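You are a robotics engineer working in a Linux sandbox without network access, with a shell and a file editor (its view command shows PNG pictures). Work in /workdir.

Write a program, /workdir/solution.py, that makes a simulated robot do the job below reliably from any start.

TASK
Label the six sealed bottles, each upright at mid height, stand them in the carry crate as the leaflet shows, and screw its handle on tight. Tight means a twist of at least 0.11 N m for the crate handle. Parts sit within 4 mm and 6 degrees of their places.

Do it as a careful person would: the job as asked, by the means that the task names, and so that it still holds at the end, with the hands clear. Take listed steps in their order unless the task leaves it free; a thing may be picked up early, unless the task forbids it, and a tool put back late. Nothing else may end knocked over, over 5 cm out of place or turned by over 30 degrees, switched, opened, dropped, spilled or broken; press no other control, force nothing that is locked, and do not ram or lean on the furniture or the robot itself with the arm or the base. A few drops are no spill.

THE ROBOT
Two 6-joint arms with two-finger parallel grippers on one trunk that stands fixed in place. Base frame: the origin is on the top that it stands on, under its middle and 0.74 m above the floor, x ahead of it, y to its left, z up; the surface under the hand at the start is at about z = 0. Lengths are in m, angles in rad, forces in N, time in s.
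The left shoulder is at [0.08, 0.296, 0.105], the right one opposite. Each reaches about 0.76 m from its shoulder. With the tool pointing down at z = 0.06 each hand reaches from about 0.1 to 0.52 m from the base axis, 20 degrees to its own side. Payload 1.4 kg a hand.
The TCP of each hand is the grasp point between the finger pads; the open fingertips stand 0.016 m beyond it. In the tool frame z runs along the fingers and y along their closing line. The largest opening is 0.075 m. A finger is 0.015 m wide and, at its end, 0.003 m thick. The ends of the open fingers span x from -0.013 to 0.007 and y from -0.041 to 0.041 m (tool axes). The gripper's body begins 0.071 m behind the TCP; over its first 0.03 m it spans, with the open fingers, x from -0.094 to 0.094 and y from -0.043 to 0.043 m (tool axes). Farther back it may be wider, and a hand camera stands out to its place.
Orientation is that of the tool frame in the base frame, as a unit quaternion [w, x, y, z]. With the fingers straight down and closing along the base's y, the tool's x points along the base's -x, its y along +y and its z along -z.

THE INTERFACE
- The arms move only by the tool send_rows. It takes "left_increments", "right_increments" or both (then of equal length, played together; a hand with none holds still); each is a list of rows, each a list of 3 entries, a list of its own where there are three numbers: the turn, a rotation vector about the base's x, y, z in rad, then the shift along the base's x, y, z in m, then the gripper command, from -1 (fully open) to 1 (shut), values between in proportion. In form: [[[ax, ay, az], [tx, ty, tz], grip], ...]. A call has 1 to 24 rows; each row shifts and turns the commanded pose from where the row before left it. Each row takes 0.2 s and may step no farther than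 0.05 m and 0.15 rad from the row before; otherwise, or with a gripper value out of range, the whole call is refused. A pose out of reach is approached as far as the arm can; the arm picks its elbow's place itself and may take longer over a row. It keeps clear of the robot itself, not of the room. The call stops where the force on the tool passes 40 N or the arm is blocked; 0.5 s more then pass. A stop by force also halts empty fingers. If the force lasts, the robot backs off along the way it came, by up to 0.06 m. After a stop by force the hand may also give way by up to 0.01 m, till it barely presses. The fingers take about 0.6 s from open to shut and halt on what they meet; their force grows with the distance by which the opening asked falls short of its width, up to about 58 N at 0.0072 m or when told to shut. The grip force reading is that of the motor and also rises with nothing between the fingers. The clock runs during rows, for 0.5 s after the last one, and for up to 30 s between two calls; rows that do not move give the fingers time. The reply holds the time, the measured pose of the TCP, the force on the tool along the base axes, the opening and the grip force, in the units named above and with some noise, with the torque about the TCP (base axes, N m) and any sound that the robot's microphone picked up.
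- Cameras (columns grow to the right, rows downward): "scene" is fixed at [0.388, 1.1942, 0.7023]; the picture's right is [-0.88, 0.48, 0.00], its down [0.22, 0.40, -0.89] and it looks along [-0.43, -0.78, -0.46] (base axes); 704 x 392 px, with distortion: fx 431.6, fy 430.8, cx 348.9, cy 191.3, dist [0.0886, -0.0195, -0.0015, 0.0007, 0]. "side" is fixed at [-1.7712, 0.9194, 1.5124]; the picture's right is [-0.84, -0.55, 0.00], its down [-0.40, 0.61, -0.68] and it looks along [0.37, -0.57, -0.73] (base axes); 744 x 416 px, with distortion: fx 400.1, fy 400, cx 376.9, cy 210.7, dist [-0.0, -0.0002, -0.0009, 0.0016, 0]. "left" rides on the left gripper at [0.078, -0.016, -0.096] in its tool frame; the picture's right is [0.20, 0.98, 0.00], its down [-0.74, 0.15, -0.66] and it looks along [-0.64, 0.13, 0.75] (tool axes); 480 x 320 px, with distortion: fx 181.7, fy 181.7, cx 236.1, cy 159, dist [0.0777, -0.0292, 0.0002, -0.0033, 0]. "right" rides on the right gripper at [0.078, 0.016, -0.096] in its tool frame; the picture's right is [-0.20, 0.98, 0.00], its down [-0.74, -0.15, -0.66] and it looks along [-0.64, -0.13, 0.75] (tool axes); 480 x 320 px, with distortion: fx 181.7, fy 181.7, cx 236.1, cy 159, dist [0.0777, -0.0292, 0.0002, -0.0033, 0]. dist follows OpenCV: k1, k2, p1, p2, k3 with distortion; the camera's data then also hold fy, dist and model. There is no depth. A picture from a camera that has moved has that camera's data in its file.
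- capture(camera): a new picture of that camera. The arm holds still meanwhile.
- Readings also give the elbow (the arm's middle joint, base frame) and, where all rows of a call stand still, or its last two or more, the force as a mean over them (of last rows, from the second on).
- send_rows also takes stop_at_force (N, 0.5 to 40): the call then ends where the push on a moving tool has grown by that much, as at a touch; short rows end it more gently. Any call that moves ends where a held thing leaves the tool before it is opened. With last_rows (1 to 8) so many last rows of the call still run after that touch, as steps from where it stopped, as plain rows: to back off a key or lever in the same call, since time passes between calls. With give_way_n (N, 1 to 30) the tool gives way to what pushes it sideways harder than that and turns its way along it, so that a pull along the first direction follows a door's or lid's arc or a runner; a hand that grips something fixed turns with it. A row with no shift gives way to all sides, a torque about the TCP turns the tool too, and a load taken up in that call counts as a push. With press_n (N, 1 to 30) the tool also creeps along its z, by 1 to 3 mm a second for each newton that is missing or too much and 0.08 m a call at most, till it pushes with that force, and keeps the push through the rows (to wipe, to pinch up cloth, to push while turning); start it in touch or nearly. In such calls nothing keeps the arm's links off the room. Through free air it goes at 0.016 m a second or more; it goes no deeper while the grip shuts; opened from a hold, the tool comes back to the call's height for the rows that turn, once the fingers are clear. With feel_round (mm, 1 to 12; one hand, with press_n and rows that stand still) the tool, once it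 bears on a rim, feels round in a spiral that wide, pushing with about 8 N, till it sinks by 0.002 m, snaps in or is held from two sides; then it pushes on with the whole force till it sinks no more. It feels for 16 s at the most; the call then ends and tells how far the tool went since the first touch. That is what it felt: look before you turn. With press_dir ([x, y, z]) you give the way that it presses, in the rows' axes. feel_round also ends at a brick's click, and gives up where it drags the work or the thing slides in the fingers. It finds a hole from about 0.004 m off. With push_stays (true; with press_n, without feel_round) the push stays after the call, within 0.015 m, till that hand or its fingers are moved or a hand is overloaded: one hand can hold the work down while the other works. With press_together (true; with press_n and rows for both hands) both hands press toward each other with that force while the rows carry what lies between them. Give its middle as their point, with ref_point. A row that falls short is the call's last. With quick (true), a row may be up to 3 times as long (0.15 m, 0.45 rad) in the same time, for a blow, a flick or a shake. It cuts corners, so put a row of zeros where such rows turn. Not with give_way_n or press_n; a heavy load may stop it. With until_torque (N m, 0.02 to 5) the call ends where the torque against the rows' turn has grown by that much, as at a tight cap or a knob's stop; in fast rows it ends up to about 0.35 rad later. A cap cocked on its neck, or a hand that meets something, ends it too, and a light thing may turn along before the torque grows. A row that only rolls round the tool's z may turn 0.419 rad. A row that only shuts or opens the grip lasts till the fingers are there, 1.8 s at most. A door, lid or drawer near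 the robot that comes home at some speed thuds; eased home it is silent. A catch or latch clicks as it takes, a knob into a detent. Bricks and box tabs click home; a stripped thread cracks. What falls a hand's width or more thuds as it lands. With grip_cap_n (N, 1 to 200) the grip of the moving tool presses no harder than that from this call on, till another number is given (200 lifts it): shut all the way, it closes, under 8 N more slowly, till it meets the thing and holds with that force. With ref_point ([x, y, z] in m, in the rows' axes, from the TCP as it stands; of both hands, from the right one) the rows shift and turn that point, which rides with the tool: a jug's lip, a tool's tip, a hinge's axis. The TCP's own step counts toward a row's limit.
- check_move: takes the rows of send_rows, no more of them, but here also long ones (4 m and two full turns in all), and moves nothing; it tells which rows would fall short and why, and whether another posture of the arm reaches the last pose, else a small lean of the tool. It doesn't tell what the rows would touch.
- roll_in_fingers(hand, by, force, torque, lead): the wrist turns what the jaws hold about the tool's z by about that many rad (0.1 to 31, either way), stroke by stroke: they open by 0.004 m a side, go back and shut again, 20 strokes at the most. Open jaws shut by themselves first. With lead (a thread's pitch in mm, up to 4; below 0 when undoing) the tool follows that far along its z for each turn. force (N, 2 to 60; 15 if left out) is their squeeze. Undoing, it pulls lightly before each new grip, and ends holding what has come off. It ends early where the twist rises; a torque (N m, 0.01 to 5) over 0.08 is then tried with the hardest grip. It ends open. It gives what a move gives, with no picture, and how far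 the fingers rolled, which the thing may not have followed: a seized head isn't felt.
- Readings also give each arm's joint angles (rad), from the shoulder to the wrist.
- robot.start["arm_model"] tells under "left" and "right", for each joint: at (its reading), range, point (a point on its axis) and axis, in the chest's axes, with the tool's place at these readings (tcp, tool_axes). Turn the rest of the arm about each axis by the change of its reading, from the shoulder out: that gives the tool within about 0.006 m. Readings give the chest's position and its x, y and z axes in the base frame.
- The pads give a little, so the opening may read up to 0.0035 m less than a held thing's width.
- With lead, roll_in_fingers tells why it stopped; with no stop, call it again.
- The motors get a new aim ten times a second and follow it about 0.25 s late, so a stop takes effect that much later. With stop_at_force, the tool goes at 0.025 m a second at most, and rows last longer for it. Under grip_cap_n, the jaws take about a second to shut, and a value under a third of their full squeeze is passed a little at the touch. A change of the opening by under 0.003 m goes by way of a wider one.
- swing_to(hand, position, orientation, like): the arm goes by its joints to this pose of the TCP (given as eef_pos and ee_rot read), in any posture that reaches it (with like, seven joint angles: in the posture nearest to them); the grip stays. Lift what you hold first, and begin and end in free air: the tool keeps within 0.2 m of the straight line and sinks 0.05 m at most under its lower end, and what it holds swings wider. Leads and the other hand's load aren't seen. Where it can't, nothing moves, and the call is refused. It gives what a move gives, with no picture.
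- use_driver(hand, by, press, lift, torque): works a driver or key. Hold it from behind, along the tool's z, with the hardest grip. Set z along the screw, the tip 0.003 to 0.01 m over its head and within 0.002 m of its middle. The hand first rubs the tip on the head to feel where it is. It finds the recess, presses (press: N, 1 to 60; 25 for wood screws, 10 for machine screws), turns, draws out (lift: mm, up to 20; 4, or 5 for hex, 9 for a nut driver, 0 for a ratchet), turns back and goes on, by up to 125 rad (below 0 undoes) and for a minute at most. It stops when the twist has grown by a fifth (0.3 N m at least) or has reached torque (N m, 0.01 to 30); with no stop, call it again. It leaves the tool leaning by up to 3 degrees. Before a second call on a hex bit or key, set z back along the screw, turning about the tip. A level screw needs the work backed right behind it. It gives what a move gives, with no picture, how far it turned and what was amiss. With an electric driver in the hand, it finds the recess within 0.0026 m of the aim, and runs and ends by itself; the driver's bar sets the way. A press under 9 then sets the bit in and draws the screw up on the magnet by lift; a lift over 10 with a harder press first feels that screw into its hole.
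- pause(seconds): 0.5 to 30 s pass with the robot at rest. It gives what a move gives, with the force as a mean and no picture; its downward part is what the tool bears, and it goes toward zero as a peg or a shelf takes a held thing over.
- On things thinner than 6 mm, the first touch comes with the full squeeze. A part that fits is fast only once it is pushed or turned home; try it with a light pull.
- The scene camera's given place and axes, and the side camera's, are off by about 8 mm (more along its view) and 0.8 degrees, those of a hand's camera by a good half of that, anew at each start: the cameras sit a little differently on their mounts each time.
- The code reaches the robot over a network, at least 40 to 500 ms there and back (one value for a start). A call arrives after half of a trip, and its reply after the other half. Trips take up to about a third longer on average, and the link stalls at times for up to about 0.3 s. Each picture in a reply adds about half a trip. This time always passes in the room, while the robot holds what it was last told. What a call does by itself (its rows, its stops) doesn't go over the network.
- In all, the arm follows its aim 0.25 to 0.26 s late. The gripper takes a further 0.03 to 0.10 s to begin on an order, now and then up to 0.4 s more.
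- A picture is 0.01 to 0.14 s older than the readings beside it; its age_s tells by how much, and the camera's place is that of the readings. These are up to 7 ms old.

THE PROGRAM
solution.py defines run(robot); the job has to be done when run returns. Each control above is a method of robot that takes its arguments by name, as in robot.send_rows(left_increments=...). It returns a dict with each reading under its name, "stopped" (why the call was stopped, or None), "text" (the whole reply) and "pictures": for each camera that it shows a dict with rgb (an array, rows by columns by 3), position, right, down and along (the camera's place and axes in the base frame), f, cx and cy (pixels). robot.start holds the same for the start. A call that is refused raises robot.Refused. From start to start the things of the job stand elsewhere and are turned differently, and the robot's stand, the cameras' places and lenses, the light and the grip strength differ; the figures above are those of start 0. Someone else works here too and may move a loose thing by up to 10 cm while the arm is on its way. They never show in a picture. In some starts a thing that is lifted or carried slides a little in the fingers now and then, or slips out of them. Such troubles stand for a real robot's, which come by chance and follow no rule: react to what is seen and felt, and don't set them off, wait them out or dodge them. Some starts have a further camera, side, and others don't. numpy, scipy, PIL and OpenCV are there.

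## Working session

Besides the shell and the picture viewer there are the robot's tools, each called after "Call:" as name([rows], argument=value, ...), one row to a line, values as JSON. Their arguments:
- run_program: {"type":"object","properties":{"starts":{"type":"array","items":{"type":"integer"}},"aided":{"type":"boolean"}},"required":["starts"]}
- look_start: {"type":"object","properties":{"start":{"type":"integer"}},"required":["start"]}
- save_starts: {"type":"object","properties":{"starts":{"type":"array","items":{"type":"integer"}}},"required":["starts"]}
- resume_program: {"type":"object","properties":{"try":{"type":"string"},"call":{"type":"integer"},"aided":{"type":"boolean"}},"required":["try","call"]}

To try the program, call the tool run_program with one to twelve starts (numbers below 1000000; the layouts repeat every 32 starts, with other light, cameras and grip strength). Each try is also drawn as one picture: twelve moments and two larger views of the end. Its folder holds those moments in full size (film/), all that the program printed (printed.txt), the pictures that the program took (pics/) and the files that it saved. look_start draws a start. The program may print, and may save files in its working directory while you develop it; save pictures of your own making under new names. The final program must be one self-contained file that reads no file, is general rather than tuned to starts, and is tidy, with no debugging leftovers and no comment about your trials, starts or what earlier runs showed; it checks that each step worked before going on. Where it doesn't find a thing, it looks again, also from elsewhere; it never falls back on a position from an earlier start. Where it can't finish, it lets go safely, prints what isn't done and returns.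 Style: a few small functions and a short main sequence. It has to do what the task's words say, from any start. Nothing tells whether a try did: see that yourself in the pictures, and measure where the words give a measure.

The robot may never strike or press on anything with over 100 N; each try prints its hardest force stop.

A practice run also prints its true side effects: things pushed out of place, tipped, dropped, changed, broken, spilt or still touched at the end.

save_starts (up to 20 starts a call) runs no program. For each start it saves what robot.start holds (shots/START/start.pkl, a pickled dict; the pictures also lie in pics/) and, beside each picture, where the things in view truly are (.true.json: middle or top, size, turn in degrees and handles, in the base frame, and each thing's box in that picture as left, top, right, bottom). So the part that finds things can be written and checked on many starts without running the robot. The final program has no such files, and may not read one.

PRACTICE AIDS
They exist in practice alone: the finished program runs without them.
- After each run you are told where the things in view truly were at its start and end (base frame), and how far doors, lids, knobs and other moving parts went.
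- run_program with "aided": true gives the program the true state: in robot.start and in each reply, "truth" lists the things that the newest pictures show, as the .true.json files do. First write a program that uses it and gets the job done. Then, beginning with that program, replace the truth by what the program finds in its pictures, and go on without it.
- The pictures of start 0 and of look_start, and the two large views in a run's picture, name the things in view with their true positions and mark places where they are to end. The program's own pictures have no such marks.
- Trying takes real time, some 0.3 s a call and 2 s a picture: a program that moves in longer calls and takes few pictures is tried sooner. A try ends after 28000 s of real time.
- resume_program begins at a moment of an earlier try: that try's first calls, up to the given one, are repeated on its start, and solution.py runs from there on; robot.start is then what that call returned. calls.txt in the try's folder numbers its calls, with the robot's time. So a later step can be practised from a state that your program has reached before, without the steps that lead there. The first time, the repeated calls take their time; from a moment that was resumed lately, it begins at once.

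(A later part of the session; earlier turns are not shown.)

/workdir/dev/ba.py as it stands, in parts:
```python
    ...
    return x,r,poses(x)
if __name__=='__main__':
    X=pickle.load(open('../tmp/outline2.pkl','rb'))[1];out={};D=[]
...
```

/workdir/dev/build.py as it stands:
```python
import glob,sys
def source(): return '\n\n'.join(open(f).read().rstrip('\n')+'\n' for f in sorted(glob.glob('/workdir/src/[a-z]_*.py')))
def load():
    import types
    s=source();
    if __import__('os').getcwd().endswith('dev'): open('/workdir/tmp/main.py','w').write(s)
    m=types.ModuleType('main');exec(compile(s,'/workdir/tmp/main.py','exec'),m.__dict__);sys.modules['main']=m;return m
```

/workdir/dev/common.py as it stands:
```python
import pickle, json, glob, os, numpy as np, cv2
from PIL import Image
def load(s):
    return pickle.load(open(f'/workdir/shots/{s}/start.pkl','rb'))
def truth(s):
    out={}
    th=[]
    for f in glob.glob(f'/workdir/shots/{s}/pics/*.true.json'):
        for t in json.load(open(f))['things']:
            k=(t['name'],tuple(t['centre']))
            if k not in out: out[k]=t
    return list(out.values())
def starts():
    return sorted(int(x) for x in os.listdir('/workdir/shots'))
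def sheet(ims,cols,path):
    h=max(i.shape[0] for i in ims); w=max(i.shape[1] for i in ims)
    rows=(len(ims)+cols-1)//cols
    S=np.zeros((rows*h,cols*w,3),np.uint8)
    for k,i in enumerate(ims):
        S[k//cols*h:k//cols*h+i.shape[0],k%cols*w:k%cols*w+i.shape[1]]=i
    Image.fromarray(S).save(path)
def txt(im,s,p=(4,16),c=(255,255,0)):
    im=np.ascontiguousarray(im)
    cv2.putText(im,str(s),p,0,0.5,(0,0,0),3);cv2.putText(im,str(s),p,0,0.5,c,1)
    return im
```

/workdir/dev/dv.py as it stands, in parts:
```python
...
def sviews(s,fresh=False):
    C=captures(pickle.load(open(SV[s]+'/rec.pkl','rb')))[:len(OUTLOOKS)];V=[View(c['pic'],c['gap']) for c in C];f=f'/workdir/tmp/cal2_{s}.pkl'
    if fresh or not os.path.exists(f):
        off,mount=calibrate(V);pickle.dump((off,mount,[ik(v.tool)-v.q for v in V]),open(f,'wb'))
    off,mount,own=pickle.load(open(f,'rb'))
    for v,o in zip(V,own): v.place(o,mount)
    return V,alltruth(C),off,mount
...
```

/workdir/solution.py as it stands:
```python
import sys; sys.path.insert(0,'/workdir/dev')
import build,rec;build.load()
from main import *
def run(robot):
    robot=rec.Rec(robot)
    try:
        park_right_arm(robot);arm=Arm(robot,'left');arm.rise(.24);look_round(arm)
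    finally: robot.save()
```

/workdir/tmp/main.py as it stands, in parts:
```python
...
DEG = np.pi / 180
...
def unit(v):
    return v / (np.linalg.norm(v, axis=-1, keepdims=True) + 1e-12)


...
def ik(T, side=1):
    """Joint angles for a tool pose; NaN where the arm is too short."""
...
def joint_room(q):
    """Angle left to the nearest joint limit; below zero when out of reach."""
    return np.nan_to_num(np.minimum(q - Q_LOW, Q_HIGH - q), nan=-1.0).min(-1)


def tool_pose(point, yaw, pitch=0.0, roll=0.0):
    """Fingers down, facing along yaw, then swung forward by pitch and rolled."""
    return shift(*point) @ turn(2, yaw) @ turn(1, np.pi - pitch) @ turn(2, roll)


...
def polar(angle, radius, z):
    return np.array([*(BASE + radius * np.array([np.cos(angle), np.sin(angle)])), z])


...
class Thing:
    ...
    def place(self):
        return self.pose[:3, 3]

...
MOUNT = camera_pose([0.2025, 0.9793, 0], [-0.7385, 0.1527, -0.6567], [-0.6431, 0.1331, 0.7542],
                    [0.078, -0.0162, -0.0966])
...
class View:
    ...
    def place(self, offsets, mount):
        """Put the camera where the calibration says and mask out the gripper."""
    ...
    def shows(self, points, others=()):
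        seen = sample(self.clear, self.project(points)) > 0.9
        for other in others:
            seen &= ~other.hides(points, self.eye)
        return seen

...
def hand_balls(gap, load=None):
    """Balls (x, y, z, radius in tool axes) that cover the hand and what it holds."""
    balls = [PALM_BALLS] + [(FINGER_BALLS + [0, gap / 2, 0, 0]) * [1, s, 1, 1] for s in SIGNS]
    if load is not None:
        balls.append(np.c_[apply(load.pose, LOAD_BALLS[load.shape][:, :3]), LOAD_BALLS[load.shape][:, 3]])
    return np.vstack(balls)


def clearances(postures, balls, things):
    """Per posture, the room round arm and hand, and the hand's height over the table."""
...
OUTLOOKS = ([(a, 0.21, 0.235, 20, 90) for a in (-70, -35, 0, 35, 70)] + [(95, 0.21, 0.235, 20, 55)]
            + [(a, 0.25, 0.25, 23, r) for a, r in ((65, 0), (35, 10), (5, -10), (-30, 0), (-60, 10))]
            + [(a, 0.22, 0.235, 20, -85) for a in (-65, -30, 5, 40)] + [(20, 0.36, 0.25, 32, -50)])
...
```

```bash
cd /workdir/dev; cat > t9.py <<'EOF'
from dv import *
import itertools,sys
V,T,off,mount=sviews(40);v=V[0]
P=np.array([polar(a*DEG,r,0) for r in np.arange(.11,.63,.04) for a in np.arange(-110,101,max(4,2.3/r))])
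P=P[(P[:,0]<.56)&(P[:,0]>-.02)&(P[:,1]>-.22)&(P[:,1]<.76)&(np.hypot(P[:,0],P[:,1])>.1)]
def cover(o,gap=.075):
    a,r,z,p,ro=o;T=tool_pose(polar(a*DEG,r,z),a*DEG,p*DEG,ro*DEG);q=ik(T)
    if joint_room(q)<.1: return None
    if clearances(q[None],hand_balls(gap),[])[0][0]<.02: return None
    v.q=q;v.gap=gap;v.place(np.zeros(6),MOUNT)
    cap=v.shows(P+[0,0,.15])*1.;body=0
    for h in(.02,.06,.1):
        d=unit(P+[0,0,h]-v.eye);body=body+v.shows(P+[0,0,h])*(1-d[:,2]**2)/3
    far=np.clip(.45/np.linalg.norm(P+[0,0,.1]-v.eye,axis=1),0,1)
    return np.array([cap*far,body*far,v.shows(P)*far])
def rep(O,gap=.075):
    C=[cover(o,gap) for o in O];bad=[o for o,c in zip(O,C) if c is None];C=sum(c for c in C if c is not None)
    print(len(O),'gap',gap,'pct0/5/25/50 cap',np.percentile(C[0],[0,5,25,50]),'body',np.percentile(C[1],[0,5,25,50]),'tab',np.percentile(C[2],[0,5,25,50]),bad)
if __name__=='__main__':
  rep(OUTLOOKS);rep(OUTLOOKS,.03);rep(OUTLOOKS,.0)
  cand={}
  for r,z,p,ro in itertools.product((.16,.21,.27,.35),(.235,.28,.33,.4,.46),(20,32,44,58),(-95,-60,0,60,95)):
    if cover((0,r,z,p,ro)) is None: continue
    for a in range(-70,101,10):
        c=cover((a,r,z,p,ro))
        if c is not None: cand[(a,r,z,p,ro)]=c
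  print(len(cand));tot=0;O=[]
  f=lambda C:-(np.exp(-C[0]/1.5).sum()+np.exp(-C[1]/.8).sum()+.5*np.exp(-C[2]/1.5).sum())
  for k in range(18):
    o=max(cand,key=lambda o:f(tot+cand[o]));O.append(o);tot=tot+cand[o]
  print(sorted(O,key=lambda o:(o[4],o[1:4],o[0])));rep(O)
EOF
python t9.py
```

```text
16 gap 0.075 pct0/5/25/50 cap [0. 0. 0. 0.] body [0. 0. 0. 0.] tab [0. 0. 0. 0.] [(-70, 0.21, 0.235, 20, 90), (-35, 0.21, 0.235, 20, 90), (0, 0.21, 0.235, 20, 90), (35, 0.21, 0.235, 20, 90), (70, 0.21, 0.235, 20, 90), (95, 0.21, 0.235, 20, 55), (65, 0.25, 0.25, 23, 0), (35, 0.25, 0.25, 23, 10), (5, 0.25, 0.25, 23, -10), (-30, 0.25, 0.25, 23, 0), (-60, 0.25, 0.25, 23, 10), (-65, 0.22, 0.235, 20, -85), (-30, 0.22, 0.235, 20, -85), (5, 0.22, 0.235, 20, -85), (40, 0.22, 0.235, 20, -85)]
16 gap 0.03 pct0/5/25/50 cap [0. 0. 0. 0.] body [0. 0. 0. 0.] tab [0. 0. 0. 0.] [(-70, 0.21, 0.235, 20, 90), (-35, 0.21, 0.235, 20, 90), (0, 0.21, 0.235, 20, 90), (35, 0.21, 0.235, 20, 90), (70, 0.21, 0.235, 20, 90), (95, 0.21, 0.235, 20, 55), (65, 0.25, 0.25, 23, 0), (35, 0.25, 0.25, 23, 10), (5, 0.25, 0.25, 23, -10), (-30, 0.25, 0.25, 23, 0), (-60, 0.25, 0.25, 23, 10), (-65, 0.22, 0.235, 20, -85), (-30, 0.22, 0.235, 20, -85), (5, 0.22, 0.235, 20, -85), (40, 0.22, 0.235, 20, -85)]
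16 gap 0.0 pct0/5/25/50 cap [0. 0. 0. 0.] body [0. 0. 0. 0.] tab [0. 0. 0. 0.] [(-70, 0.21, 0.235, 20, 90), (-35, 0.21, 0.235, 20, 90), (0, 0.21, 0.235, 20, 90), (35, 0.21, 0.235, 20, 90), (70, 0.21, 0.235, 20, 90), (95, 0.21, 0.235, 20, 55), (65, 0.25, 0.25, 23, 0), (35, 0.25, 0.25, 23, 10), (5, 0.25, 0.25, 23, -10), (-30, 0.25, 0.25, 23, 0), (-60, 0.25, 0.25, 23, 10), (-65, 0.22, 0.235, 20, -85), (-30, 0.22, 0.235, 20, -85), (5, 0.22, 0.235, 20, -85), (40, 0.22, 0.235, 20, -85)]
2826
[(-60, 0.27, 0.235, 20, -95), (-30, 0.27, 0.235, 20, -95), (-70, 0.16, 0.235, 32, -60), (-30, 0.16, 0.235, 32, -60), (0, 0.16, 0.235, 32, -60), (30, 0.16, 0.235, 32, -60), (30, 0.16, 0.28, 44, -60), (-60, 0.16, 0.235, 32, 0), (-50, 0.16, 0.235, 32, 0), (-10, 0.16, 0.235, 32, 0), (40, 0.16, 0.235, 32, 0), (50, 0.16, 0.235, 32, 0), (50, 0.16, 0.235, 44, 0), (-60, 0.16, 0.235, 32, 60), (-60, 0.16, 0.235, 32, 60), (-50, 0.16, 0.235, 32, 60), (-30, 0.16, 0.235, 32, 60), (70, 0.16, 0.235, 32, 60)]
18 gap 0.075 pct0/5/25/50 cap [2.   3.68 5.   6.  ] body [0.75 1.57 3.42 4.48] tab [1.89 4.   5.85 7.  ] []
```

```bash
cd /workdir/dev; sed -i 's/if joint_room(q)<.1:/if joint_room(q)<LIM[0]:/; s/^def cover/LIM=[.1]\ndef cover/' t9.py; cat > t10.py <<'EOF'
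from t9 import *
LIM[0]=.05;rep(OUTLOOKS);rep(OUTLOOKS,.02);LIM[0]=.1
def fam(r,z,p,ro,A): return [(a,r,z,p,ro) for a in A]
for O in (fam(.17,.24,32,70,(-65,-40,-10,20,50,80))+fam(.17,.24,32,0,(75,50,25,-5,-35,-60))+fam(.17,.24,32,-70,(-65,-35,-5,25,50))+fam(.27,.235,22,-95,(-30,-60)),
  fam(.17,.24,28,75,(-65,-40,-10,20,50,80))+fam(.17,.24,32,0,(65,35,5,-25,-55))+fam(.17,.24,28,-75,(-65,-35,-5,25,50))+fam(.27,.235,22,-95,(-10,-50)),
  fam(.22,.235,22,90,(-62,-30,5,40,75))+fam(.16,.24,34,50,(85,50,15,-20,-55))+fam(.16,.24,34,-50,(-65,-30,5,40))+fam(.25,.235,22,-90,(40,5,-30,-62)),
  fam(.22,.235,22,90,(-62,-25,15,55))+fam(.16,.24,34,45,(80,45,10,-25,-55))+fam(.16,.24,34,-45,(-65,-35,-5,25,55))+fam(.25,.235,22,-90,(30,-15,-60)),
  ):
    rep(O);print(min(joint_room(ik(tool_pose(polar(a*DEG,r,z),a*DEG,p*DEG,ro*DEG))) for a,r,z,p,ro in O))
EOF
python t10.py
```

```text
16 gap 0.075 pct0/5/25/50 cap [0.   1.   2.92 4.  ] body [0.41 0.9  1.71 2.66] tab [1.8  2.9  4.   5.65] []
16 gap 0.02 pct0/5/25/50 cap [1. 2. 3. 4.] body [0.82 1.23 1.79 2.54] tab [1.76 2.74 4.65 5.77] []
19 gap 0.075 pct0/5/25/50 cap [1.   2.   4.82 6.  ] body [0.28 1.5  2.84 4.46] tab [1.79 3.   6.   7.05] []
0.1345043292079775
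18 gap 0.075 pct0/5/25/50 cap [0.   0.91 1.59 2.  ] body [0.   0.31 0.83 1.58] tab [0.   0.92 1.79 2.7 ] [(-65, 0.17, 0.24, 28, 75), (-40, 0.17, 0.24, 28, 75), (-10, 0.17, 0.24, 28, 75), (20, 0.17, 0.24, 28, 75), (50, 0.17, 0.24, 28, 75), (80, 0.17, 0.24, 28, 75), (-65, 0.17, 0.24, 28, -75), (-35, 0.17, 0.24, 28, -75), (-5, 0.17, 0.24, 28, -75), (25, 0.17, 0.24, 28, -75), (50, 0.17, 0.24, 28, -75)]
0.08062509880770508
18 gap 0.075 pct0/5/25/50 cap [0.   1.83 4.   5.  ] body [0.68 1.47 2.71 3.62] tab [0.91 2.92 5.39 7.  ] []
0.11367337659298693
17 gap 0.075 pct0/5/25/50 cap [0.   1.92 4.   5.  ] body [0.55 1.36 2.54 3.8 ] tab [1.75 2.95 5.   6.85] []
0.11367337659298693
```

```bash
cd /workdir/runs; for r in 019 021 022; do echo "## $r"; tail -n +4 ${r}_start0/solution.py | cut -c1-210 | head -32; done; cut -c1-150 022_start0/printed.txt | tail -12
```

```text
## 019
def tr(b,at,h='right'):
    b.cap(h);o=[t for t in b.truth if t['name']=='sealed bottle' and np.linalg.norm(np.array(t['centre'][:2])-at)<.075 or 'cradle' in t['name']]
    print('   TRUTH',[(t['name'][-6:],t['centre'],t['yaw'],t['tilt'],t['foot_top_z']) for t in o])
def run(robot):
    b=Bot(robot);b.g[L]=1;b.quiet=True
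    b.go('right',[.36,-.05,.2],ori(115,30,20))
    b.grip(L,1,1,grip_cap_n=200)
    b.go(L,b.cmd[L][0]+[0,0,.06],b.cmd[L][1],step=.015)
    C=np.array([.203,.045+.066,.036])+[-.002,-.003,0]
    def arc(a,pitch,up=0): a=np.radians(a);return C+.149*np.array([0,-np.sin(a),np.cos(a)])+[0,0,up],ori(-90,pitch)
    b.go(L,*arc(0,30,.025),step=.02);tr(b,C[:2])
    b.go(L,*arc(20,10,.015),step=.02);b.fine(L,*arc(20,10,.012),n=2);b.quiet=False;tr(b,C[:2]);b.cap(L)
    b.go(L,*arc(20,10,-.004),step=.004);tr(b,C[:2])
    b.grip(L,1,1,grip_cap_n=12);tr(b,C[:2])
    for a,p,u in[(35,10,-.006),(50,10,-.006),(65,10,-.006),(80,10,-.006),(90,10,-.004)]:
        b.go(L,*arc(a,p,u),step=.008);tr(b,C[:2]-[0,.04])
    b.cap(L);b.grip(L,-.15,2);tr(b,C[:2]-[0,.04]);b.go(L,b.cmd[L][0]+[0,0,.05],b.cmd[L][1]);tr(b,C[:2]-[0,.04]);b.cap(L)
    b.save()
## 021
def tr(b,h=L):
    b.cap(h);o=[t for t in b.truth if (t['name']=='sealed bottle' and abs(t['centre'][1]-.03)<.07 and t['centre'][0]>.1) or t['name']=='sticky label' and t['centre'][1]>-.07]
    print('   TRUTH',[(t['name'][-6:],t['centre'],t['yaw'],t['tilt'],t['foot_top_z']) for t in o])
def run(robot):
    b=Bot(robot);b.g[L]=1
    b.grip(L,-.2,2);tr(b)
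    b.go(L,b.cmd[L][0]+[0,0,.04],b.cmd[L][1]);tr(b)
    b.grip(L,.6,1,grip_cap_n=200)
    P=np.array([.2,.034,.095]);R=ori(-90,5);b.quiet=True;b.fine(L,P,R);b.quiet=False
    for k in range(7):
        b.go(L,b.cmd[L][0]-[0,0,.004],b.cmd[L][1]);tr(b)
    b.go(L,b.cmd[L][0]+[0,0,.05],b.cmd[L][1]);tr(b)
    b.save()
## 022
def tr(b,h='right'):
    b.cap(h);o=[t for t in b.truth if (t['name']=='sealed bottle' and abs(t['centre'][1]-.05)<.09 and t['centre'][0]>.1) or t['name']=='sticky label' and t['centre'][1]>-.07 or 'cradle' in t['name']]
    print('   TRUTH',[(t['name'][-6:],t['centre'],t['yaw'],t['tilt'],t['foot_top_z']) for t in o])
def run(robot):
    b=Bot(robot);b.quiet=True
    b.go('right',[.36,-.05,.2],ori(115,30,20))
    b.grip(L,-.3,1)
    off=np.array([-.003,-.003,0])
    B=np.array([.203,.1065,.043])+off
    def arc(a,pitch,up=0,dy=0): a=np.radians(a);return B+.149*np.array([0,-np.sin(a),np.cos(a)])+[0,dy,up],ori(-90,pitch)
    b.go(L,*arc(90,10,.07));b.go(L,*arc(90,10,.02));b.fine(L,*arc(90,10,.0),n=3);b.quiet=False;tr(b);b.cap(L)
    b.grip(L,1,1,grip_cap_n=10);tr(b)
    for a,p,u in[(75,10,.005),(60,10,.005),(45,10,.005),(30,10,.005),(20,10,.003),(10,10,0),(0,10,0)]:
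        b.go(L,*arc(a,p,u),step=.01);tr(b)
    b.cap(L);b.go(L,b.cmd[L][0]+[0,0,.03],b.cmd[L][1]);tr(b);b.cap(L)
    b.save()
   TRUTH [('bottle', [0.204, 0.037, 0.087], -82.0, 29, [0.005, 0.169]), (' label', [0.205, 0.06, 0.089], 178.0, 61, [0.069, 0.109]), ('cradle', [0.204
  t111.2 [0.2027 0.0229 0.1712] e [ 2.7 -6.1 -5.8] [0.7 0.3 0.4] F [0.5, -2.7, -1.2] M [-0.1, -0.05, 0.0] gap 0.0315 10.6  
   TRUTH [('bottle', [0.207, 0.048, 0.108], -85.0, 11, [0.026, 0.191]), (' label', [0.208, 0.071, 0.103], 176.0, 79, [0.083, 0.123]), ('cradle', [0.20
  t113.0 [0.204  0.0455 0.1811] e [ 4.  -7.  -4.9] [ 0.5 -0.   0.4] F [2.0, -3.4, 0.8] M [-0.06, -0.04, 0.04] gap 0.0315 10.6  
   TRUTH [('bottle', [0.208, 0.07, 0.118], -84.0, 11, [0.036, 0.201]), (' label', [0.21, 0.092, 0.113], 176.0, 79, [0.093, 0.134]), ('cradle', [0.204,
  t114.7 [0.2057 0.0701 0.1861] e [ 5.7 -7.5 -3.6] [ 0.4 -0.1  0.4] F [0.8, -3.4, -1.2] M [-0.1, -0.06, -0.01] gap 0.0315 11.0  
   TRUTH [('bottle', [0.21, 0.094, 0.124], -84.0, 11, [0.041, 0.206]), (' label', [0.211, 0.117, 0.118], 176.0, 79, [0.098, 0.139]), ('cradle', [0.204
  t116.4 [0.2063 0.0971 0.1885] e [ 6.3 -6.4 -3.5] [ 0.3 -0.2  0.4] F [0.2, -2.3, -0.7] M [-0.07, -0.06, 0.01] gap 0.0315 10.5  
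   TRUTH [('bottle', [0.21, 0.122, 0.126], -84.0, 11, [0.044, 0.209]), (' label', [0.212, 0.144, 0.121], 176.0, 79, [0.101, 0.142]), ('cradle', [0.204
MARGIN -0.04700288205458447
  t118.0 [0.2034 0.1013 0.2048] e [  3.4  -2.2 -17.2] [ 0.5 -0.1  0.3] F [-2.8, 3.2, -5.6] M [-0.11, -0.04, -0.01] gap 0.0315 10.6  ['left hand out of
   TRUTH [('bottle', [0.208, 0.125, 0.143], -84.0, 11, [0.061, 0.226]), (' label', [0.209, 0.148, 0.138], 176.0, 79, [0.117, 0.158]), ('cradle', [0.20
```

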